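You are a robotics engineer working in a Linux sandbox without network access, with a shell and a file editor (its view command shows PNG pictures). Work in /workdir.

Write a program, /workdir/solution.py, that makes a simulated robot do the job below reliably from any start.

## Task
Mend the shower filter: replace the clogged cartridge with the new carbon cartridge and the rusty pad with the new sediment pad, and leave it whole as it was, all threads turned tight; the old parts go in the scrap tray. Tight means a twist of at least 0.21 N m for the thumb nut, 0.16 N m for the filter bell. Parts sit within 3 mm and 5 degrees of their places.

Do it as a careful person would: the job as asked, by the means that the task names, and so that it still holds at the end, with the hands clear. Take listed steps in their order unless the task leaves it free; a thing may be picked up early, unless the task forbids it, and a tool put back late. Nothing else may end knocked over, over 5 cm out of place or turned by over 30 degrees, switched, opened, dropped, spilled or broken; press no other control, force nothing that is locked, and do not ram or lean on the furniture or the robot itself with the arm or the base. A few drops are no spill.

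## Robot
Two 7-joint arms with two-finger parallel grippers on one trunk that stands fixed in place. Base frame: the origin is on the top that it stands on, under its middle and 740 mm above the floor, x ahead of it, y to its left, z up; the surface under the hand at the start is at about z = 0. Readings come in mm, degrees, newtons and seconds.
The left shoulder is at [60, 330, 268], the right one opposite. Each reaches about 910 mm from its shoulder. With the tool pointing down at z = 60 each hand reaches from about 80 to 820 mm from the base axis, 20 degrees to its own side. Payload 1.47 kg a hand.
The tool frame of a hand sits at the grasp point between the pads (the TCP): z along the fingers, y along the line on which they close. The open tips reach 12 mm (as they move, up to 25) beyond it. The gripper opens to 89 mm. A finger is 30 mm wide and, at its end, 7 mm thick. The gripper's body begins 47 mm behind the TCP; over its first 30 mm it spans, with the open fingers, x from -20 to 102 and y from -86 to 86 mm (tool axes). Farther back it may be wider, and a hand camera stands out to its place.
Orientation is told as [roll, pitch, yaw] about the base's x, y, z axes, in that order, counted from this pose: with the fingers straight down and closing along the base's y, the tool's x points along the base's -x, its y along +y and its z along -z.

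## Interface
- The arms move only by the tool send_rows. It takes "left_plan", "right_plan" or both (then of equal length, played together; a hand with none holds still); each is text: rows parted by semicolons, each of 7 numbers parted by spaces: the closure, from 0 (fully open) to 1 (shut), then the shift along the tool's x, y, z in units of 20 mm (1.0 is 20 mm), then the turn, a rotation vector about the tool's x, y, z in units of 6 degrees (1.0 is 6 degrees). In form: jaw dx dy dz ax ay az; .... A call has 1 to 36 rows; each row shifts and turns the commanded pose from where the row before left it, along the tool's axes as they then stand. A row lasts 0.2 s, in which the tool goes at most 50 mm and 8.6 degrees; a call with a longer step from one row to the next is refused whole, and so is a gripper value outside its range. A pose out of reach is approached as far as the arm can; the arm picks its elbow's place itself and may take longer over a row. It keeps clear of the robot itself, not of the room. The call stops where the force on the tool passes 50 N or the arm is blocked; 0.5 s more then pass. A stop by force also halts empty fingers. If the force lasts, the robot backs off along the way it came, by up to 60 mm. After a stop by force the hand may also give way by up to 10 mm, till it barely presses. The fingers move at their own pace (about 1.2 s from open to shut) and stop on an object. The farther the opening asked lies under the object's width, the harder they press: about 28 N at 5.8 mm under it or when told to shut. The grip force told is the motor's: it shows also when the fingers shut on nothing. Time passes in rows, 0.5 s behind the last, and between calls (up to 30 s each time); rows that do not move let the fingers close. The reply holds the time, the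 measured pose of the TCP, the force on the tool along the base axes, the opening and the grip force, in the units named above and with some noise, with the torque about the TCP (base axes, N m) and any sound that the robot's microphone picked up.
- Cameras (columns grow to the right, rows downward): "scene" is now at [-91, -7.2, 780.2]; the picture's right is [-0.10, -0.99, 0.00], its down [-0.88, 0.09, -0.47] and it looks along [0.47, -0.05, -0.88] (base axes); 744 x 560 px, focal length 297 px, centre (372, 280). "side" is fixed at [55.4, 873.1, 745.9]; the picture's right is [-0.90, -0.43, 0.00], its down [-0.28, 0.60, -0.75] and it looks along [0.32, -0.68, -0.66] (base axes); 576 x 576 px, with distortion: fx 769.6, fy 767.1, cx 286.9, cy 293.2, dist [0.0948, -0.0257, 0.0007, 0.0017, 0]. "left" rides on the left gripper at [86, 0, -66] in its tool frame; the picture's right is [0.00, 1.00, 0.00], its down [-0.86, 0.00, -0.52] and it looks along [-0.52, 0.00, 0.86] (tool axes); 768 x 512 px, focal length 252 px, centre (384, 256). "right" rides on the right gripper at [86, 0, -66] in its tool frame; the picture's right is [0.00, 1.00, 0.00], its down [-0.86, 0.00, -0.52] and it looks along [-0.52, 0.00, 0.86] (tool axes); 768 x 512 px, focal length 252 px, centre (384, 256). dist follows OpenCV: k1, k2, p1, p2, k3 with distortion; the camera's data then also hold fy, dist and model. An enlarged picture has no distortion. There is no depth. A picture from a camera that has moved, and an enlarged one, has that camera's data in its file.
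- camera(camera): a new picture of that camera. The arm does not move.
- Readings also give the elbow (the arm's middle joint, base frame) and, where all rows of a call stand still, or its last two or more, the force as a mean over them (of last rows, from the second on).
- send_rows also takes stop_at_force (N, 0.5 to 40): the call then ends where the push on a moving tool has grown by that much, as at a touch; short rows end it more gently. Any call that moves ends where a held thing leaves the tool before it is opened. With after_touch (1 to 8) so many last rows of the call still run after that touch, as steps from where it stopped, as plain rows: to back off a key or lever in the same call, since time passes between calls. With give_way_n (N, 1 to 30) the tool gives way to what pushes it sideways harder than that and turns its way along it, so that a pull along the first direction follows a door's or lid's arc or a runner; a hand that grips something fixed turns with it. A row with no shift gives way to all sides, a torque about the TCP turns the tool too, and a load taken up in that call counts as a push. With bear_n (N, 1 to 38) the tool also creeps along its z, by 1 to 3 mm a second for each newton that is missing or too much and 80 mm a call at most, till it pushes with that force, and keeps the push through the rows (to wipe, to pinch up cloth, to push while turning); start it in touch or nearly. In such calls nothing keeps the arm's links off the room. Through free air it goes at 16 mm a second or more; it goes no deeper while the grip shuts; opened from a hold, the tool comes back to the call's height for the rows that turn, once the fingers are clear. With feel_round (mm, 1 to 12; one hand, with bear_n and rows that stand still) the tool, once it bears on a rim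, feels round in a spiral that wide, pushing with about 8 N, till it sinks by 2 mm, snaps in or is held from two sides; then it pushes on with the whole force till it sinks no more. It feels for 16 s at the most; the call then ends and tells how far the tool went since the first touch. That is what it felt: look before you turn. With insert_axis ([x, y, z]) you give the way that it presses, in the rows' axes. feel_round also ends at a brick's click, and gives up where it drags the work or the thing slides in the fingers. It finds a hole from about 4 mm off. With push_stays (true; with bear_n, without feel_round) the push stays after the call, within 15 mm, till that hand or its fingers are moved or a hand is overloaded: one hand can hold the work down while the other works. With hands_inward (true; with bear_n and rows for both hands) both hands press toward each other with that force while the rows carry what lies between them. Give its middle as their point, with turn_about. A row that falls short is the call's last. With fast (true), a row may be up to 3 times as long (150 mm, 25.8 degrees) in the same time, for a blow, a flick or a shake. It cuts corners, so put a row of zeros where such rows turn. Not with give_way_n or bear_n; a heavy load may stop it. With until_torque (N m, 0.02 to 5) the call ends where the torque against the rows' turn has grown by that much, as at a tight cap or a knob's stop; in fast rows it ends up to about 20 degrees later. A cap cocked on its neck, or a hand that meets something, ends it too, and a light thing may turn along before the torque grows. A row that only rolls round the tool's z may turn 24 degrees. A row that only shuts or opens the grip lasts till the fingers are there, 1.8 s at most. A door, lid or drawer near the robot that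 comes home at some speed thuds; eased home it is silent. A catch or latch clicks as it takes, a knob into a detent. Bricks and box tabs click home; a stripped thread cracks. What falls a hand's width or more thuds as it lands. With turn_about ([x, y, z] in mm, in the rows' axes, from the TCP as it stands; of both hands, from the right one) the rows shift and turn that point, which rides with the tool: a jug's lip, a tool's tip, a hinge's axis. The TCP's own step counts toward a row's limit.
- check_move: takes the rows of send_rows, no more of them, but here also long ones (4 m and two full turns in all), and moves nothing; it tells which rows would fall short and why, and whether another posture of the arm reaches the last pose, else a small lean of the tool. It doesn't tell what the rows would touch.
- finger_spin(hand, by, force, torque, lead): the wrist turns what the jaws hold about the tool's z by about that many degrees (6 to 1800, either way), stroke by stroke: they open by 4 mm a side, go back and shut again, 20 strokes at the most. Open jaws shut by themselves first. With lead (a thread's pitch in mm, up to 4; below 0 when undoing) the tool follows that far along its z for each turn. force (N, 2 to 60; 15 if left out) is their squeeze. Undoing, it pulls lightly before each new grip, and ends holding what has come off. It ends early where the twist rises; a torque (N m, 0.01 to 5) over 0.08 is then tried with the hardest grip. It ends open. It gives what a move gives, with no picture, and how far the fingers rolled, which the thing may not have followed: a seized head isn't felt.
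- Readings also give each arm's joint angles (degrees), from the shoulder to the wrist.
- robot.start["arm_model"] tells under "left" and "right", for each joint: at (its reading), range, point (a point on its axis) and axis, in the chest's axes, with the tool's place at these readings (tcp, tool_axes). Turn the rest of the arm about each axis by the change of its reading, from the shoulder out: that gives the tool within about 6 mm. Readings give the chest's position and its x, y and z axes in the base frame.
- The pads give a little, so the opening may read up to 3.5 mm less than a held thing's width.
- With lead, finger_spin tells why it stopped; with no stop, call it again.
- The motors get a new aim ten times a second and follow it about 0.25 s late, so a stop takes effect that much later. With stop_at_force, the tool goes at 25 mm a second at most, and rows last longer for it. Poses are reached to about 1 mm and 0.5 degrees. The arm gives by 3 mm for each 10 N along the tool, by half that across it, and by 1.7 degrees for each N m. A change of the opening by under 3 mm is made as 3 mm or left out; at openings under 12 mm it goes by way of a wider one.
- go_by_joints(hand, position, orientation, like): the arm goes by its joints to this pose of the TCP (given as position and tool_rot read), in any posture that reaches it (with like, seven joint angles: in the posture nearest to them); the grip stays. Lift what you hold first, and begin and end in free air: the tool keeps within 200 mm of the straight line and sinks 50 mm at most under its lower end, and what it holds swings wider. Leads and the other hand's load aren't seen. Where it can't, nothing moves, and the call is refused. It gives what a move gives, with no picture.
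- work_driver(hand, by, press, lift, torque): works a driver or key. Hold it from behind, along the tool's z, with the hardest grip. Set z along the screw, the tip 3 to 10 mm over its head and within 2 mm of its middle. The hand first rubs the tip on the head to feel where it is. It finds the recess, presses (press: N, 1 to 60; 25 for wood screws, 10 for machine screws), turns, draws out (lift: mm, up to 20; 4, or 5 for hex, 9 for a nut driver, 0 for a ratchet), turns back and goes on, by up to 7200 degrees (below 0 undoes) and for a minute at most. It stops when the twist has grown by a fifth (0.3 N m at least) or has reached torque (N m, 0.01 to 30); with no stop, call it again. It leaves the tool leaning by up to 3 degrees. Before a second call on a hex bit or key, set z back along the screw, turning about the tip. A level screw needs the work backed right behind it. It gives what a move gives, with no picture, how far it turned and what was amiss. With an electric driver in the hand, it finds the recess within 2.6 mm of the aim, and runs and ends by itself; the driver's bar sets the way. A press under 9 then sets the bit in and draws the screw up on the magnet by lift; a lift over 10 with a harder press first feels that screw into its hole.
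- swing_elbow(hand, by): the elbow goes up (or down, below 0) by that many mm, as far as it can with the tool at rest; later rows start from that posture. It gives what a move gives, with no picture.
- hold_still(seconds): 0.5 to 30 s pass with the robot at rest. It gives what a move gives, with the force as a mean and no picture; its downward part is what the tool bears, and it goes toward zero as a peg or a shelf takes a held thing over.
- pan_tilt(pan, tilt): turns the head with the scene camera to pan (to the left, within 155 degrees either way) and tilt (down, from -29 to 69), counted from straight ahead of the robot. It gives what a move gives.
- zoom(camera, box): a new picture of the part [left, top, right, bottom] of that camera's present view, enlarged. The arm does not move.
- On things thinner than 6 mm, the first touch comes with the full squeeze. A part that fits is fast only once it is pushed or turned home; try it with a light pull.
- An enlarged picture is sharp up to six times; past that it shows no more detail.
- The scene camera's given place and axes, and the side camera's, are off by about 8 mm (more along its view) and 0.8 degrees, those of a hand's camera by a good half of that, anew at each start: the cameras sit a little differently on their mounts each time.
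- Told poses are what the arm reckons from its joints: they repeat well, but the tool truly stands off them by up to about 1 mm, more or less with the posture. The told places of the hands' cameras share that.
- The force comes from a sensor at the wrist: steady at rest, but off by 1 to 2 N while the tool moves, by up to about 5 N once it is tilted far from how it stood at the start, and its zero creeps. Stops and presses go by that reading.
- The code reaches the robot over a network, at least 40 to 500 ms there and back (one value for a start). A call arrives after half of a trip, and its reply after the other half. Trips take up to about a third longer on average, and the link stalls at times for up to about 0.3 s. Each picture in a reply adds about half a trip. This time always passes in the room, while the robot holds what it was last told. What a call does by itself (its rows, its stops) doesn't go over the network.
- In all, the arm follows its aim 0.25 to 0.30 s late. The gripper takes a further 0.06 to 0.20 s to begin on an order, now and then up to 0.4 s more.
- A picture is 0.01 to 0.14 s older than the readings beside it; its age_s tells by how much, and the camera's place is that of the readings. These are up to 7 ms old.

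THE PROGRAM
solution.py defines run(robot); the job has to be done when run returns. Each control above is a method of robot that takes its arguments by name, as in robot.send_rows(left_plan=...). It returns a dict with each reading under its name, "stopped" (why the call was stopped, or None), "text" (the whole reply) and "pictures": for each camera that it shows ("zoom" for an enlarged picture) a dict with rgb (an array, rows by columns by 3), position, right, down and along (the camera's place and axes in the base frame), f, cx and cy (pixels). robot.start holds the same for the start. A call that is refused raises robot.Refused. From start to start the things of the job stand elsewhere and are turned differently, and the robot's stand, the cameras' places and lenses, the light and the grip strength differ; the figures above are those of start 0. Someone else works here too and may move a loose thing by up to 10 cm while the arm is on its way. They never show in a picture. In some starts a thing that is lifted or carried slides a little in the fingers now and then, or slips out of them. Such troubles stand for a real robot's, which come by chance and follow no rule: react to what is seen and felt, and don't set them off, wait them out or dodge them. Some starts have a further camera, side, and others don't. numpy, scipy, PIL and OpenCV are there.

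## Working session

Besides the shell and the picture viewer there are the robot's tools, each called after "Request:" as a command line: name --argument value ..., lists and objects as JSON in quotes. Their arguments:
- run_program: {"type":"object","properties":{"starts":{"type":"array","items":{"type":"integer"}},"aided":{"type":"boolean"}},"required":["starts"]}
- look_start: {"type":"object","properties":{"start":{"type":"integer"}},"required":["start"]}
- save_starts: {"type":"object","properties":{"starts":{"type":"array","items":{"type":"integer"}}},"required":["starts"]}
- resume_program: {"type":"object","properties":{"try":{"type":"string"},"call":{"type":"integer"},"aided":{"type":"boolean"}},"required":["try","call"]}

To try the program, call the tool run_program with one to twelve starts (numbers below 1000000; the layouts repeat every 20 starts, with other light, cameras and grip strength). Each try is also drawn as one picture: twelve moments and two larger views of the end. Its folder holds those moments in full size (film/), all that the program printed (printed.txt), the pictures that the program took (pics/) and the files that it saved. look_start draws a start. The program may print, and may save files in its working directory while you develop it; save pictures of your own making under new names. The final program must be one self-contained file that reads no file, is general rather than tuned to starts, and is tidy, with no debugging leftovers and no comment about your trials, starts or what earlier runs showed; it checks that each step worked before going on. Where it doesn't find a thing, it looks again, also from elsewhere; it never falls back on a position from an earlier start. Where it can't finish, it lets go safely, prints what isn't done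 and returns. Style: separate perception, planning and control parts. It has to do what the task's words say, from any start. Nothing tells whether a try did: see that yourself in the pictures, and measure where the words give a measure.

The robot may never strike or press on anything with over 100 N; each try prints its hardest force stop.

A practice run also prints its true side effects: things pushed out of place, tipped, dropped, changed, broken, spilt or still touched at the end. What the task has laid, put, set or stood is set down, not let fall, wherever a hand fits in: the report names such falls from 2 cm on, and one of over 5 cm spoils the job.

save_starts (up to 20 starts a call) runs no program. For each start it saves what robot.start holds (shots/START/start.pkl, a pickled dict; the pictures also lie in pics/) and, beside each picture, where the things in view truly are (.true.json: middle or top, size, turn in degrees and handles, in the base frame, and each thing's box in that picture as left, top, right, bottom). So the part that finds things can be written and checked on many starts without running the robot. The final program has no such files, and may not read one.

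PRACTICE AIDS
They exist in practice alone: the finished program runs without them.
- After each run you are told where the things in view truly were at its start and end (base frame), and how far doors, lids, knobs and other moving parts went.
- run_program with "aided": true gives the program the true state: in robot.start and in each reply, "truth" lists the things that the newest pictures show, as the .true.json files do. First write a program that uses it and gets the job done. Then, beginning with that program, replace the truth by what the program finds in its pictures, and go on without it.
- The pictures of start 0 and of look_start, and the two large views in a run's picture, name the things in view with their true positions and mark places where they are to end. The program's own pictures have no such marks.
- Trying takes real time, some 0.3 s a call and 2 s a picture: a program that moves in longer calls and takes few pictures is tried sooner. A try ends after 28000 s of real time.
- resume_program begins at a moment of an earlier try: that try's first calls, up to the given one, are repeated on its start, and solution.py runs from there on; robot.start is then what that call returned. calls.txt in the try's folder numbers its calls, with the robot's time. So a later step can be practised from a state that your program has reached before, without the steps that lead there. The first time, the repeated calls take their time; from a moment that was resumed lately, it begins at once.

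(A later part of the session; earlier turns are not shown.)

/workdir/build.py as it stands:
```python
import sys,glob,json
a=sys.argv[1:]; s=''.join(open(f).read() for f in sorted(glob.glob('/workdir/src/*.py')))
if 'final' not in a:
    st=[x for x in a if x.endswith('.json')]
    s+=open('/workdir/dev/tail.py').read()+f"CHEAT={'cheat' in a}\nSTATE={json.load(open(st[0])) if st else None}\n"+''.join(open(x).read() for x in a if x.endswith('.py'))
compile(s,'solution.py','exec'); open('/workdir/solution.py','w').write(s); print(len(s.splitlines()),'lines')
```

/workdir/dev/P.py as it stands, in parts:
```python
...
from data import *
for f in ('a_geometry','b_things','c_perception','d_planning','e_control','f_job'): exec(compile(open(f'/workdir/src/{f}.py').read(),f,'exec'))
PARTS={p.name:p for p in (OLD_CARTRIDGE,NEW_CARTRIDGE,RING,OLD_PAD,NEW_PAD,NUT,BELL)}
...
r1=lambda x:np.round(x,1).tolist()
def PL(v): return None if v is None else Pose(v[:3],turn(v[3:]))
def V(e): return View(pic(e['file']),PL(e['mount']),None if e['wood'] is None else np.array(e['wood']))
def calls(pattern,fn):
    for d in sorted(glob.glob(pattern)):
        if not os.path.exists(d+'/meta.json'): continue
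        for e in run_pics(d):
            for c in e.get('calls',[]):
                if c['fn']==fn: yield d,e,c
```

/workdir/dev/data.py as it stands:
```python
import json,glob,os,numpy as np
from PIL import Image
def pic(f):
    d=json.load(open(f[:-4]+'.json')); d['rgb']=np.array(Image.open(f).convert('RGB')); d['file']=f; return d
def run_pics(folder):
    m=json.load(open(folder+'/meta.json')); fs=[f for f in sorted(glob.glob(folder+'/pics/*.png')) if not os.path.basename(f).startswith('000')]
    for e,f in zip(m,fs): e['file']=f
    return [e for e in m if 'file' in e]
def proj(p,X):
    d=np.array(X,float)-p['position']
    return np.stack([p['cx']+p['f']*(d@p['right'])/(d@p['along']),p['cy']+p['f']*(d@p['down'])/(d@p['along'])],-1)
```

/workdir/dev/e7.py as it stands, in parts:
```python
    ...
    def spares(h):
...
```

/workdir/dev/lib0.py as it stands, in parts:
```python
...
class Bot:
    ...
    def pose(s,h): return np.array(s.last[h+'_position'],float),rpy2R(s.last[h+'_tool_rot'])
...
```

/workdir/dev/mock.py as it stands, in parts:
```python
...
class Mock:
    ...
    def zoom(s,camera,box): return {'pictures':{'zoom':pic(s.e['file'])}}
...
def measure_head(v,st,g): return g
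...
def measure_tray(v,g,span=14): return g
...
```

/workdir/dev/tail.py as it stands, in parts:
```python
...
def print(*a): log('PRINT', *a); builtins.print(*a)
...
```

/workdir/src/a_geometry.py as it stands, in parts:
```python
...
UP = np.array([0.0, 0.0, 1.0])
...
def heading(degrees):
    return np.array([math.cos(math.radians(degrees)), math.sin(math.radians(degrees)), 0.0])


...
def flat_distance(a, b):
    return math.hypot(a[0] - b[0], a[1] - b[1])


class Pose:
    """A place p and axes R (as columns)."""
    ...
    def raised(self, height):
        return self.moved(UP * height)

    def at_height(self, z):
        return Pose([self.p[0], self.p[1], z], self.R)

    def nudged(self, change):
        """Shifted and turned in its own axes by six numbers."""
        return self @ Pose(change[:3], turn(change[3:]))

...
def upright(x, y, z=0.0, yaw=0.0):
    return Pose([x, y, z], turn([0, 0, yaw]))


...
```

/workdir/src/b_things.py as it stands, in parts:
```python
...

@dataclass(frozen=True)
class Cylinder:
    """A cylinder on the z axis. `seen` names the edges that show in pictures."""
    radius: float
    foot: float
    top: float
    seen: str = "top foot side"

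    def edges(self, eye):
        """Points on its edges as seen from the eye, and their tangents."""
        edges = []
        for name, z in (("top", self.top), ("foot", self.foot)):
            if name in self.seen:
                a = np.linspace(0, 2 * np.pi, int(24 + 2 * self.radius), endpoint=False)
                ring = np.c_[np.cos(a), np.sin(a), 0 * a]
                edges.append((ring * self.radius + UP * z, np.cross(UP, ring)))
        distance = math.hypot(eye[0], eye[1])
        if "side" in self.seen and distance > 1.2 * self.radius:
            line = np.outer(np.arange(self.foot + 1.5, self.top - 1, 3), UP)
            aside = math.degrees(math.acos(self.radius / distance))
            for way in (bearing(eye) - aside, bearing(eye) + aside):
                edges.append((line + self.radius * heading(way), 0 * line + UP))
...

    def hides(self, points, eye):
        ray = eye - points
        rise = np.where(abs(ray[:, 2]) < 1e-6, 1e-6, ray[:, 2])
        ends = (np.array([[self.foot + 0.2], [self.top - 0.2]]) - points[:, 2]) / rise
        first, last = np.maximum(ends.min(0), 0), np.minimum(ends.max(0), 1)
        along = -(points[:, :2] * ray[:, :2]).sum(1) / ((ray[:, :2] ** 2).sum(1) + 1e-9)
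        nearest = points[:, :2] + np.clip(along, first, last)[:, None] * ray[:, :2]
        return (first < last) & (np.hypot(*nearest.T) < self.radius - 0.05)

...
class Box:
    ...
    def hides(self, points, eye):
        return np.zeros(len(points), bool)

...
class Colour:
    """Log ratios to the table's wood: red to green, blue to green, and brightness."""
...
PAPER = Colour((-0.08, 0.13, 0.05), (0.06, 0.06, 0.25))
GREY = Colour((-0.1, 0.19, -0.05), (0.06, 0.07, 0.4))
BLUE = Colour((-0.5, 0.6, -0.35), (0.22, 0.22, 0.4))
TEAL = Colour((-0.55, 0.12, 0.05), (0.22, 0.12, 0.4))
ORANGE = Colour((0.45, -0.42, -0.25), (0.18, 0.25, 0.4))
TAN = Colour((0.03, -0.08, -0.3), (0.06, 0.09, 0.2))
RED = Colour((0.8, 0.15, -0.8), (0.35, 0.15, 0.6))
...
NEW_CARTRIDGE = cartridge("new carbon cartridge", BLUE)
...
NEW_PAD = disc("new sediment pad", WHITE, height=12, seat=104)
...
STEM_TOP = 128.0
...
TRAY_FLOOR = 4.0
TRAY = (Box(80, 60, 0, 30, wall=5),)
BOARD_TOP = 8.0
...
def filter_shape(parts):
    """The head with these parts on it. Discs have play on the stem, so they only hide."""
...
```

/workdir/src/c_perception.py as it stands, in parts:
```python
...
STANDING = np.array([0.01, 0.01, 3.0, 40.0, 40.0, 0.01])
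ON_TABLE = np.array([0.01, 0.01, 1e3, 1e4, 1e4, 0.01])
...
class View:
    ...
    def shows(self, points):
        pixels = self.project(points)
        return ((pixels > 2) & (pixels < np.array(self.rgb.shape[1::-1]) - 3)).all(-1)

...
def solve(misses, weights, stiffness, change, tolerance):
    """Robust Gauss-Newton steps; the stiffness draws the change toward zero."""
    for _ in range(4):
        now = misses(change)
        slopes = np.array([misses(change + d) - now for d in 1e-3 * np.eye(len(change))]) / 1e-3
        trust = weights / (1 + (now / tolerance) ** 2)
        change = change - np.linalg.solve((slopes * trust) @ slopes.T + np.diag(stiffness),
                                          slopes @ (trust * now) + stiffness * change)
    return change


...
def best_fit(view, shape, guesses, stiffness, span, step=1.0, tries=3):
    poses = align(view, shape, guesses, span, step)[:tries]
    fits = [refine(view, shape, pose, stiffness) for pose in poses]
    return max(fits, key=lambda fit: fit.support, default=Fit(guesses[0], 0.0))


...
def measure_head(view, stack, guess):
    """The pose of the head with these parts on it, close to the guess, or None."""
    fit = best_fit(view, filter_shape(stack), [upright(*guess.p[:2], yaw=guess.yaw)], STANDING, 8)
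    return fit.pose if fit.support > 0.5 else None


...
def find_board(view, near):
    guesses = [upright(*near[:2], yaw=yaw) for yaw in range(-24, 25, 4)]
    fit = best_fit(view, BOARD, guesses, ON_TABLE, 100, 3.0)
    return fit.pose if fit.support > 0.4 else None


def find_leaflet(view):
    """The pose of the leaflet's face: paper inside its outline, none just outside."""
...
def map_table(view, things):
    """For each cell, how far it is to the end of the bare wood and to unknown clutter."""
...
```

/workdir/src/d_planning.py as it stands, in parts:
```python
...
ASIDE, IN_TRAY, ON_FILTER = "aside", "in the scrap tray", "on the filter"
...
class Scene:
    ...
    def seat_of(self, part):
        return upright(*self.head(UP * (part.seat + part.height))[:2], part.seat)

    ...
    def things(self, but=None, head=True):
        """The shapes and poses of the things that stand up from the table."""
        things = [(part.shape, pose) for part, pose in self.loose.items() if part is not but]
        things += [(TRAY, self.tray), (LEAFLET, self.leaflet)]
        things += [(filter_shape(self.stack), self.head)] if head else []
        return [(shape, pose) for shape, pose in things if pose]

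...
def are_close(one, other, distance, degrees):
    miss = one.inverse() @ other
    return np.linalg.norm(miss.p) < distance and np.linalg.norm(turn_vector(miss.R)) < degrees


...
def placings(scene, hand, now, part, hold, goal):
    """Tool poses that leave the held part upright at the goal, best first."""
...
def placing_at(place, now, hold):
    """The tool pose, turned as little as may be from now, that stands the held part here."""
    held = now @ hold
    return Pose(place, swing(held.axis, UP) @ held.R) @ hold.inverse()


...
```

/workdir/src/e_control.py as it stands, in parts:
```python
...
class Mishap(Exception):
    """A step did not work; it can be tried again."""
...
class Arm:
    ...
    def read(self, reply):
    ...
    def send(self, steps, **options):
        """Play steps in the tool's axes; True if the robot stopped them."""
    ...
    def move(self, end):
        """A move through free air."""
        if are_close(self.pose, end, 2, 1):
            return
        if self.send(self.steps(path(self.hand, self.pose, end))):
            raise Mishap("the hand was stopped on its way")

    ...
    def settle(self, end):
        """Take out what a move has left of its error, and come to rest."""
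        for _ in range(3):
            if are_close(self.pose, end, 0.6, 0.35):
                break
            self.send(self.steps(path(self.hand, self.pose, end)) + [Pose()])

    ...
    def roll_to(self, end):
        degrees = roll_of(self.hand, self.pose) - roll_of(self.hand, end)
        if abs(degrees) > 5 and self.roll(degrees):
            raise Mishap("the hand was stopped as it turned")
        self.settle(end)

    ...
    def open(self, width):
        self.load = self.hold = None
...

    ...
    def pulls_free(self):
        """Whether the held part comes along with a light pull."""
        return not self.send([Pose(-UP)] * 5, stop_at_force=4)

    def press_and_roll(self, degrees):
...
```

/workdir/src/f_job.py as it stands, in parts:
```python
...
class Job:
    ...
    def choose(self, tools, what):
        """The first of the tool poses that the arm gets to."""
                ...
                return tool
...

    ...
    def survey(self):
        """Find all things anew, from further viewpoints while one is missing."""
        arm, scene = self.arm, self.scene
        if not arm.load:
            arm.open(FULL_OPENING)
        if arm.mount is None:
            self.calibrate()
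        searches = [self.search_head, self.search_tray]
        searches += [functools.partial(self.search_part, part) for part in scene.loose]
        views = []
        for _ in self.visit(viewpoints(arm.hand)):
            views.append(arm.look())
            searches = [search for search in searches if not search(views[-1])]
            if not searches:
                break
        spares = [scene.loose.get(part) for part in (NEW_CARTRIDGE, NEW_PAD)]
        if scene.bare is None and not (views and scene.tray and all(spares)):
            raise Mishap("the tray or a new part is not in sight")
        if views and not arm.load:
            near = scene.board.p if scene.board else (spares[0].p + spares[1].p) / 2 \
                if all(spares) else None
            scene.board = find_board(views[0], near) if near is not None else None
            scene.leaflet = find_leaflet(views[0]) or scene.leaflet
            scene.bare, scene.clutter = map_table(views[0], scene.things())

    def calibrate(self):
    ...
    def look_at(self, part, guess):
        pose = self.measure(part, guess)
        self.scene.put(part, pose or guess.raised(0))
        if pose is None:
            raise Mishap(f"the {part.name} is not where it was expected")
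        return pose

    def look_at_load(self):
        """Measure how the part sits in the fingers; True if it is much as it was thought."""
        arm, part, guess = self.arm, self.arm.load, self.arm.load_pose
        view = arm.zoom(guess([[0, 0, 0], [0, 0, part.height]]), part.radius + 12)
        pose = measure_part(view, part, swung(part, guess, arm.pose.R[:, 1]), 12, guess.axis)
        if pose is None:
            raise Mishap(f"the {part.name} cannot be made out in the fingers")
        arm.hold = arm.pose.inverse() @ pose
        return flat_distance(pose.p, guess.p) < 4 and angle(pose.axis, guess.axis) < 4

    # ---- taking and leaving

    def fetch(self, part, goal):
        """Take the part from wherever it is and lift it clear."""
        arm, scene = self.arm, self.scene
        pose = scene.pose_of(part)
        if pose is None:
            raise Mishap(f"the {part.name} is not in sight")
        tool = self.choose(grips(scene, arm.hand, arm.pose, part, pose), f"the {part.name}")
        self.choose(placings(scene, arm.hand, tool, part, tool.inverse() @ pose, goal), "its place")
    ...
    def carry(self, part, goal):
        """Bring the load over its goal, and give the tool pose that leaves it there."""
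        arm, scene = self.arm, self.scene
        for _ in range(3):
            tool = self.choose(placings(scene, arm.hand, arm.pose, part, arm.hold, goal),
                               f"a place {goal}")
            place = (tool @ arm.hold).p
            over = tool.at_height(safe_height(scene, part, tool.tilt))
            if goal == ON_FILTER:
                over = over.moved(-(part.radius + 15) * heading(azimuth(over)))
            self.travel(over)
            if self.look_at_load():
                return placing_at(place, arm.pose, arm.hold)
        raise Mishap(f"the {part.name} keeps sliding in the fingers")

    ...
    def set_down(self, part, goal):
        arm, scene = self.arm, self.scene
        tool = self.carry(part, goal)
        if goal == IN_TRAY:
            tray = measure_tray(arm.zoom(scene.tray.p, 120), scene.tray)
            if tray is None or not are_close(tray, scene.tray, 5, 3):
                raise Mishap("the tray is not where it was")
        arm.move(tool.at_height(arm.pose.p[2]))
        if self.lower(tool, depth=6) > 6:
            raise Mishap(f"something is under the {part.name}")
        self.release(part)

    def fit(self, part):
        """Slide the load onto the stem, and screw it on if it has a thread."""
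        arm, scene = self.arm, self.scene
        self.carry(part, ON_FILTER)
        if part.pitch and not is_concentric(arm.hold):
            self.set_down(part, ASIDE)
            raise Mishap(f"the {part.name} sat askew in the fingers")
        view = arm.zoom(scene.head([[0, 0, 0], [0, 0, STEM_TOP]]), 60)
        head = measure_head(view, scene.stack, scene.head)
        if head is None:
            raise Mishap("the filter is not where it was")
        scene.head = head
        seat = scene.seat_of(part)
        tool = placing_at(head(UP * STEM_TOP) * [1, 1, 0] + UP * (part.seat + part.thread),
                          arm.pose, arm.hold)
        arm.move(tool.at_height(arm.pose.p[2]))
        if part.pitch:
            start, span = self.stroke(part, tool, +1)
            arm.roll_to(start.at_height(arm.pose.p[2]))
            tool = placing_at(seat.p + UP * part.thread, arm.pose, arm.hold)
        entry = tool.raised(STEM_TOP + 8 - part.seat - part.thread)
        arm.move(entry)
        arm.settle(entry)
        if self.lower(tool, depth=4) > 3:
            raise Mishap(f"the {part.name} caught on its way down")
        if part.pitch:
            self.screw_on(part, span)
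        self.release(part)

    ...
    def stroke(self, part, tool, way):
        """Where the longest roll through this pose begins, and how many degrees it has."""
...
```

View /workdir/v/a.png

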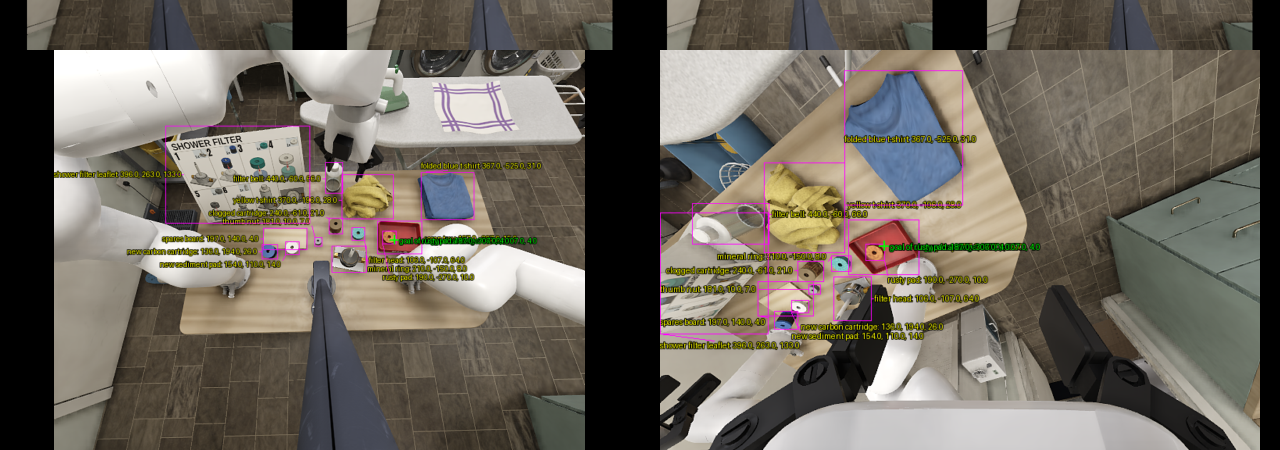

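```bash
cd /workdir && python - <<'E'
import re
s=open('src/b_things.py').read()
old=s[s.index('@dataclass(frozen=True)\nclass Box:'):s.index('    def hides(self, points, eye):\n        return np.zeros')]
new='''@dataclass(frozen=True)
class Box:
    """A box about the z axis, hollow if it has a wall. Its top or its silhouette shows."""
    half_x: float
    half_y: float
    foot: float
    top: float
    seen: str = "top"
    wall: float = 0.0

    def edges(self, eye):
        edges = []
        for side in range(4 if self.seen else 0):
            out, half = (self.half_y, self.half_x) if side % 2 else (self.half_x, self.half_y)
            normal, tangent = heading(90 * side), heading(90 * side + 90)
            z = self.foot if self.seen == "silhouette" and eye @ normal > out else self.top
            line = np.outer(np.linspace(-0.85, 0.85, 26) * half, tangent)
            edges.append((line + out * normal + UP * z, 0 * line + tangent))
        return edges

'''
s=s.replace(old,new).replace('TRAY = (Box(80, 60, 0, 30, wall=5),)','TRAY = (Box(80, 60, 0, 30, "silhouette", wall=5),)')
open('src/b_things.py','w').write(s)
s=open('dev/data.py').read()
s=s.replace("""    m=json.load(open(folder+'/meta.json'))""","""    m=json.load(open(folder+'/meta.json'))""")
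E
cat > dev/t_tray.py <<'E'
exec(open('/workdir/dev/P.py').read())
D=[]
for d in sorted(glob.glob('runs/013_start*')):
    es=run_pics(d); T=[e['truth']['scrap tray'] for e in es if 'scrap tray' in e['truth']][0]
    k=0
    for e in es:
        if (e['tag'].endswith('set_down/zoom') or (e['tag'].endswith('survey/look'))) and k<4: D.append((V(e),T,e['tag'][-9:])); k+=1
for tr in [Box(80,60,0,30,'top'),Box(80,60,0,30,'silhouette'),Box(79.3,59.3,2,29,'silhouette'),Box(79,59,5,29,'silhouette')]:
    out=[]
    for v,T,tag in D:
        g=upright(T['centre'][0]+3,T['centre'][1]-2,0,T['yaw']+1)
        f=best_fit(v,(tr,),[g.nudged([0,0,0,0,0,b]) for b in (0,-4,4)],ON_TABLE,14,2.0)
        out.append((flat_distance(f.pose.p,T['centre']),f.support))
    out=np.array(out); print(tr,'\n',r1(out[:,0]),'\n',np.round(out[:,1],2).tolist())
print([t for _,_,t in D])
E
python dev/t_tray.py
```

```text
Box(half_x=80, half_y=60, foot=0, top=30, seen='top', wall=0.0) 
 [5.3, 1.5, 5.6, 1.1, 3.0, 0.5, 0.6, 3.1, 1.7, 3.4, 0.6, 1.9, 2.2, 3.0, 0.5, 1.7, 0.9, 1.5, 3.7, 2.0, 2.4, 2.0, 0.3, 1.0] 
 [1.0, 0.51, 0.92, 0.49, 0.91, 0.58, 0.55, 0.83, 0.84, 0.71, 0.8, 0.81, 0.94, 0.67, 0.73, 0.88, 0.87, 0.83, 0.77, 0.58, 1.0, 1.0, 0.49, 0.56]
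Box(half_x=80, half_y=60, foot=0, top=30, seen='silhouette', wall=0.0) 
 [2.4, 1.7, 2.6, 1.1, 0.7, 0.8, 0.6, 1.2, 1.7, 1.3, 0.6, 1.8, 0.9, 1.3, 0.5, 1.4, 3.1, 1.9, 3.5, 0.8, 2.5, 2.0, 0.3, 0.9] 
 [0.46, 0.54, 0.45, 0.49, 0.64, 0.58, 0.55, 0.56, 0.74, 0.73, 0.8, 0.66, 0.75, 0.48, 0.73, 0.75, 0.73, 0.73, 0.59, 0.5, 0.61, 0.7, 0.49, 0.55]
Box(half_x=79.3, half_y=59.3, foot=2, top=29, seen='silhouette', wall=0.0) 
 [2.2, 0.5, 2.3, 1.6, 1.0, 0.7, 0.2, 0.8, 0.6, 0.5, 0.6, 0.5, 1.3, 0.4, 1.1, 0.4, 1.8, 1.3, 0.6, 0.5, 1.1, 1.3, 0.7, 0.6] 
 [0.75, 0.61, 0.74, 0.66, 0.96, 0.54, 0.55, 0.91, 1.0, 0.53, 0.58, 1.0, 0.91, 0.51, 0.54, 0.89, 1.0, 1.0, 0.56, 0.65, 0.99, 1.0, 0.67, 0.67]
Box(half_x=79, half_y=59, foot=5, top=29, seen='silhouette', wall=0.0) 
 [1.8, 0.3, 3.3, 0.8, 1.0, 1.4, 0.7, 1.0, 0.4, 1.6, 1.7, 0.4, 0.8, 1.4, 1.3, 0.2, 1.0, 0.4, 0.5, 1.6, 0.5, 0.3, 0.8, 1.4] 
 [0.91, 0.55, 0.88, 0.57, 0.88, 0.65, 0.55, 0.89, 1.0, 0.76, 0.98, 1.0, 0.91, 0.71, 0.91, 0.91, 1.0, 1.0, 0.78, 0.79, 1.0, 1.0, 0.95, 0.54]
['rvey/look', 'down/zoom', 'rvey/look', 'down/zoom', 'rvey/look', 'down/zoom', 'down/zoom', 'rvey/look', 'rvey/look', 'down/zoom', 'down/zoom', 'rvey/look', 'rvey/look', 'down/zoom', 'down/zoom', 'rvey/look', 'rvey/look', 'rvey/look', 'down/zoom', 'down/zoom', 'rvey/look', 'rvey/look', 'down/zoom', 'down/zoom']
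```

```bash
cd /workdir && python - <<'E'
def sub(f,old,new):
    s=open(f).read(); assert s.count(old)==1,(f,old[:60],s.count(old)); open(f,'w').write(s.replace(old,new))
b,c,d,e,f=('src/%s.py'%n for n in('b_things','c_perception','d_planning','e_control','f_job'))
sub(b,'TRAY = (Box(80, 60, 0, 30, "silhouette", wall=5),)','TRAY = (Box(79, 59, 5, 29.5, "silhouette", wall=4),)')
sub(b,'GREY = Colour((-0.1, 0.19, -0.05), (0.06, 0.07, 0.4))','GREY = Colour((-0.1, 0.17, -0.15), (0.06, 0.07, 0.4))')
sub(b,'TEAL = Colour((-0.55, 0.12, 0.05), (0.22, 0.12, 0.4))','TEAL = Colour((-0.58, 0.12, -0.05), (0.22, 0.12, 0.4))')
sub(b,'ORANGE = Colour((0.45, -0.42, -0.25), (0.18, 0.25, 0.4))','ORANGE = Colour((0.42, -0.42, -0.3), (0.18, 0.25, 0.4))')
sub(b,'TAN = Colour((0.03, -0.08, -0.3), (0.06, 0.09, 0.2))','TAN = Colour((0.04, -0.11, -0.3), (0.06, 0.09, 0.2))')
sub(c,'''    fit = best_fit(view, filter_shape(stack), [upright(*guess.p[:2], yaw=guess.yaw)], STANDING, 8)
''','''    guesses = [upright(*guess.p[:2], yaw=guess.yaw + by) for by in range(-16, 17, 4)]
    fit = best_fit(view, filter_shape(stack), guesses, STANDING, 8)
''')
sub(e,'''        return not self.send([Pose(-UP)] * 5, stop_at_force=4)
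''','''        start = self.pose.p[2]
        for _ in range(3):
            if self.send([Pose(-UP)] * 5, stop_at_force=4):
                break
            if self.pose.p[2] > start + 3.5:
                return True
        return False
''')
sub(f,'''        spares = [scene.loose.get(part) for part in (NEW_CARTRIDGE, NEW_PAD)]
        if scene.bare is None and not (views and scene.tray and all(spares)):
            raise Mishap("the tray or a new part is not in sight")
        if views and not arm.load:
            near = scene.board.p if scene.board else (spares[0].p + spares[1].p) / 2 \\
                if all(spares) else None
            scene.board = find_board(views[0], near) if near is not None else None
            scene.leaflet = find_leaflet(views[0]) or scene.leaflet
            scene.bare, scene.clutter = map_table(views[0], scene.things())
''','''        if scene.bare is None and not (views and scene.tray and all(scene.loose.values())):
            raise Mishap("the tray or a new part is not in sight")
        if views and not arm.load:
            self.map_room(views[0])

    def map_room(self, view):
        """Note where there is room to work and to leave things."""
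        scene = self.scene
        known = [scene.board] if scene.board else list(filter(None, scene.loose.values()))
        scene.board = find_board(view, np.mean([pose.p for pose in known or [scene.head]], 0))
        scene.leaflet = find_leaflet(view) or scene.leaflet
        scene.bare, scene.clutter = map_table(view, scene.things())
''')
sub(f,'pose or guess.raised(0)','pose or guess')
sub(f,'''    # ---- taking and leaving
''','''    def look_at_goal(self, goal):
        """Measure the filter or the tray anew; True if it is much where it was thought."""
        arm, scene = self.arm, self.scene
        if goal == ASIDE:
            return True
        if goal == IN_TRAY:
            old, new = scene.tray, measure_tray(arm.zoom(scene.tray.p, 120), scene.tray)
            scene.tray = new or old
        else:
            view = arm.zoom(scene.head([[0, 0, 0], [0, 0, STEM_TOP]]), 60)
            old, new = scene.head, measure_head(view, scene.stack, scene.head)
            scene.head = new or old
        if new is None:
            raise Mishap(f"the place {goal} is not where it was")
        return flat_distance(old.p, new.p) < 6

    # ---- taking and leaving
''')
sub(f,'''        for _ in range(3):
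            tool = self.choose(placings(scene, arm.hand, arm.pose, part, arm.hold, goal),''','''        for _ in range(4):
            tool = self.choose(placings(scene, arm.hand, arm.pose, part, arm.hold, goal),''')
sub(f,'''            if self.look_at_load():
                return placing_at(place, arm.pose, arm.hold)
        raise Mishap(f"the {part.name} keeps sliding in the fingers")''','''            if self.look_at_goal(goal) and self.look_at_load():
                return placing_at(place, arm.pose, arm.hold)
        raise Mishap(f"the {part.name} or its place keeps shifting")''')
sub(f,'''        arm, scene = self.arm, self.scene
        tool = self.carry(part, goal)
        if goal == IN_TRAY:
            tray = measure_tray(arm.zoom(scene.tray.p, 120), scene.tray)
            if tray is None or not are_close(tray, scene.tray, 5, 3):
                raise Mishap("the tray is not where it was")
        arm.move(tool.at_height(arm.pose.p[2]))''','''        tool = self.carry(part, goal)
        self.arm.move(tool.at_height(self.arm.pose.p[2]))''')
sub(f,'''        view = arm.zoom(scene.head([[0, 0, 0], [0, 0, STEM_TOP]]), 60)
        head = measure_head(view, scene.stack, scene.head)
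        if head is None:
            raise Mishap("the filter is not where it was")
        scene.head = head
        seat = scene.seat_of(part)
        tool = placing_at(head(UP * STEM_TOP) * [1, 1, 0] + UP * (part.seat + part.thread),
                          arm.pose, arm.hold)
        arm.move(tool.at_height(arm.pose.p[2]))
        if part.pitch:
            start, span = self.stroke(part, tool, +1)
            arm.roll_to(start.at_height(arm.pose.p[2]))
            tool = placing_at(seat.p + UP * part.thread, arm.pose, arm.hold)''','''        place = [*scene.head(UP * STEM_TOP)[:2], part.seat + part.thread]
        tool = placing_at(place, arm.pose, arm.hold)
        arm.move(tool.at_height(arm.pose.p[2]))
        if part.pitch:
            start, span = self.stroke(part, tool, +1)
            arm.roll_to(start.at_height(arm.pose.p[2]))
            tool = placing_at(place, arm.pose, arm.hold)''')
E
cat > dev/t_head.py <<'E'
exec(open('/workdir/dev/P.py').read())
for d,e,c in calls('runs/013_start*','head'):
    v=V(e); st=[PARTS[n] for n in e['stack']]; g=PL(c['guess']); T=e['truth'].get('filter head')
    guesses = [upright(*g.p[:2], yaw=g.yaw + by) for by in range(-16, 17, 4)]
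    f=best_fit(v,filter_shape(st),guesses,STANDING,8); o=PL(c['out'])
    print(d[-3:],len(st),round(f.support,2),r1(f.pose(UP*64)-T['centre']),round((f.pose.yaw-T['yaw']+90)%180-90,1),round(f.pose.tilt,2),'top diff',r1(f.pose(UP*128)-o(UP*128)))
E
python dev/t_head.py; python build.py; python dev/mock.py 2>&1 | tail -5
```

```text
101 0 0.9 [0.2, -0.5, 0.1] -0.2 0.08 top diff [0.0, -0.0, -0.0]
101 1 0.92 [0.4, -0.2, 0.0] -0.3 0.12 top diff [0.0, 0.0, 0.0]
101 2 0.91 [0.6, -0.4, 0.0] -0.4 0.09 top diff [-0.0, -0.0, -0.0]
101 3 0.9 [0.5, -0.6, 0.1] -0.4 0.06 top diff [0.0, -0.0, 0.0]
101 4 0.84 [-0.0, -0.2, -0.1] -0.1 0.03 top diff [0.1, -0.0, -0.1]
102 0 0.99 [0.1, 0.9, -0.1] -0.0 0.18 top diff [0.0, -0.0, 0.0]
102 1 0.95 [0.2, 1.0, -0.1] -0.1 0.19 top diff [0.0, -0.0, -0.0]
102 2 0.91 [0.5, 1.0, -0.1] -0.1 0.16 top diff [0.0, 0.0, 0.0]
102 3 0.9 [-0.0, 0.4, 0.1] 0.9 0.05 top diff [-0.0, 0.0, -0.0]
102 4 0.9 [1.0, -0.1, 0.1] 0.1 0.12 top diff [0.0, -0.0, -0.0]
103 0 0.9 [-0.0, 0.7, -0.2] -0.2 0.02 top diff [-0.0, 0.0, -0.0]
103 1 0.85 [-0.5, 0.9, -0.3] 0.7 0.04 top diff [-0.0, 0.0, -0.0]
103 2 0.87 [0.0, 0.5, 0.1] -0.5 0.13 top diff [0.0, -0.0, -0.0]
103 3 0.91 [-0.4, 0.6, -0.4] 0.6 0.09 top diff [0.0, -0.0, -0.0]
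103 4 0.88 [0.4, -0.4, 0.0] 0.5 0.09 top diff [0.1, -0.0, -0.0]
104 0 0.92 [0.2, -0.4, 0.1] 0.2 0.07 top diff [-0.0, 0.0, 0.0]
104 1 0.88 [0.2, -0.6, 0.1] 0.1 0.05 top diff [-0.0, -0.0, -0.0]
104 2 0.99 [0.2, -0.4, 0.2] 0.6 0.11 top diff [-0.0, -0.0, -0.0]
104 3 0.93 [0.5, -0.3, 0.1] 0.7 0.04 top diff [-0.0, -0.0, -0.0]
104 4 0.89 [0.5, -0.6, -0.1] 0.7 0.12 top diff [0.0, -0.1, -0.0]
1611 lines
Trouble: the thumb nut does not come off.
Giving up: the thumb nut does not come off.
Not done: the thumb nut is to go on the filter.
Not done: the filter bell is to go on the filter.
runs/012_start39 791 15.8 {'bell': [390.0, -270.0], ' nut': [80.0, 110.0], ' pad': [182.0, -203.0], 'ring': [210.0, 440.0], 'idge': [182.0, -133.0]}
```

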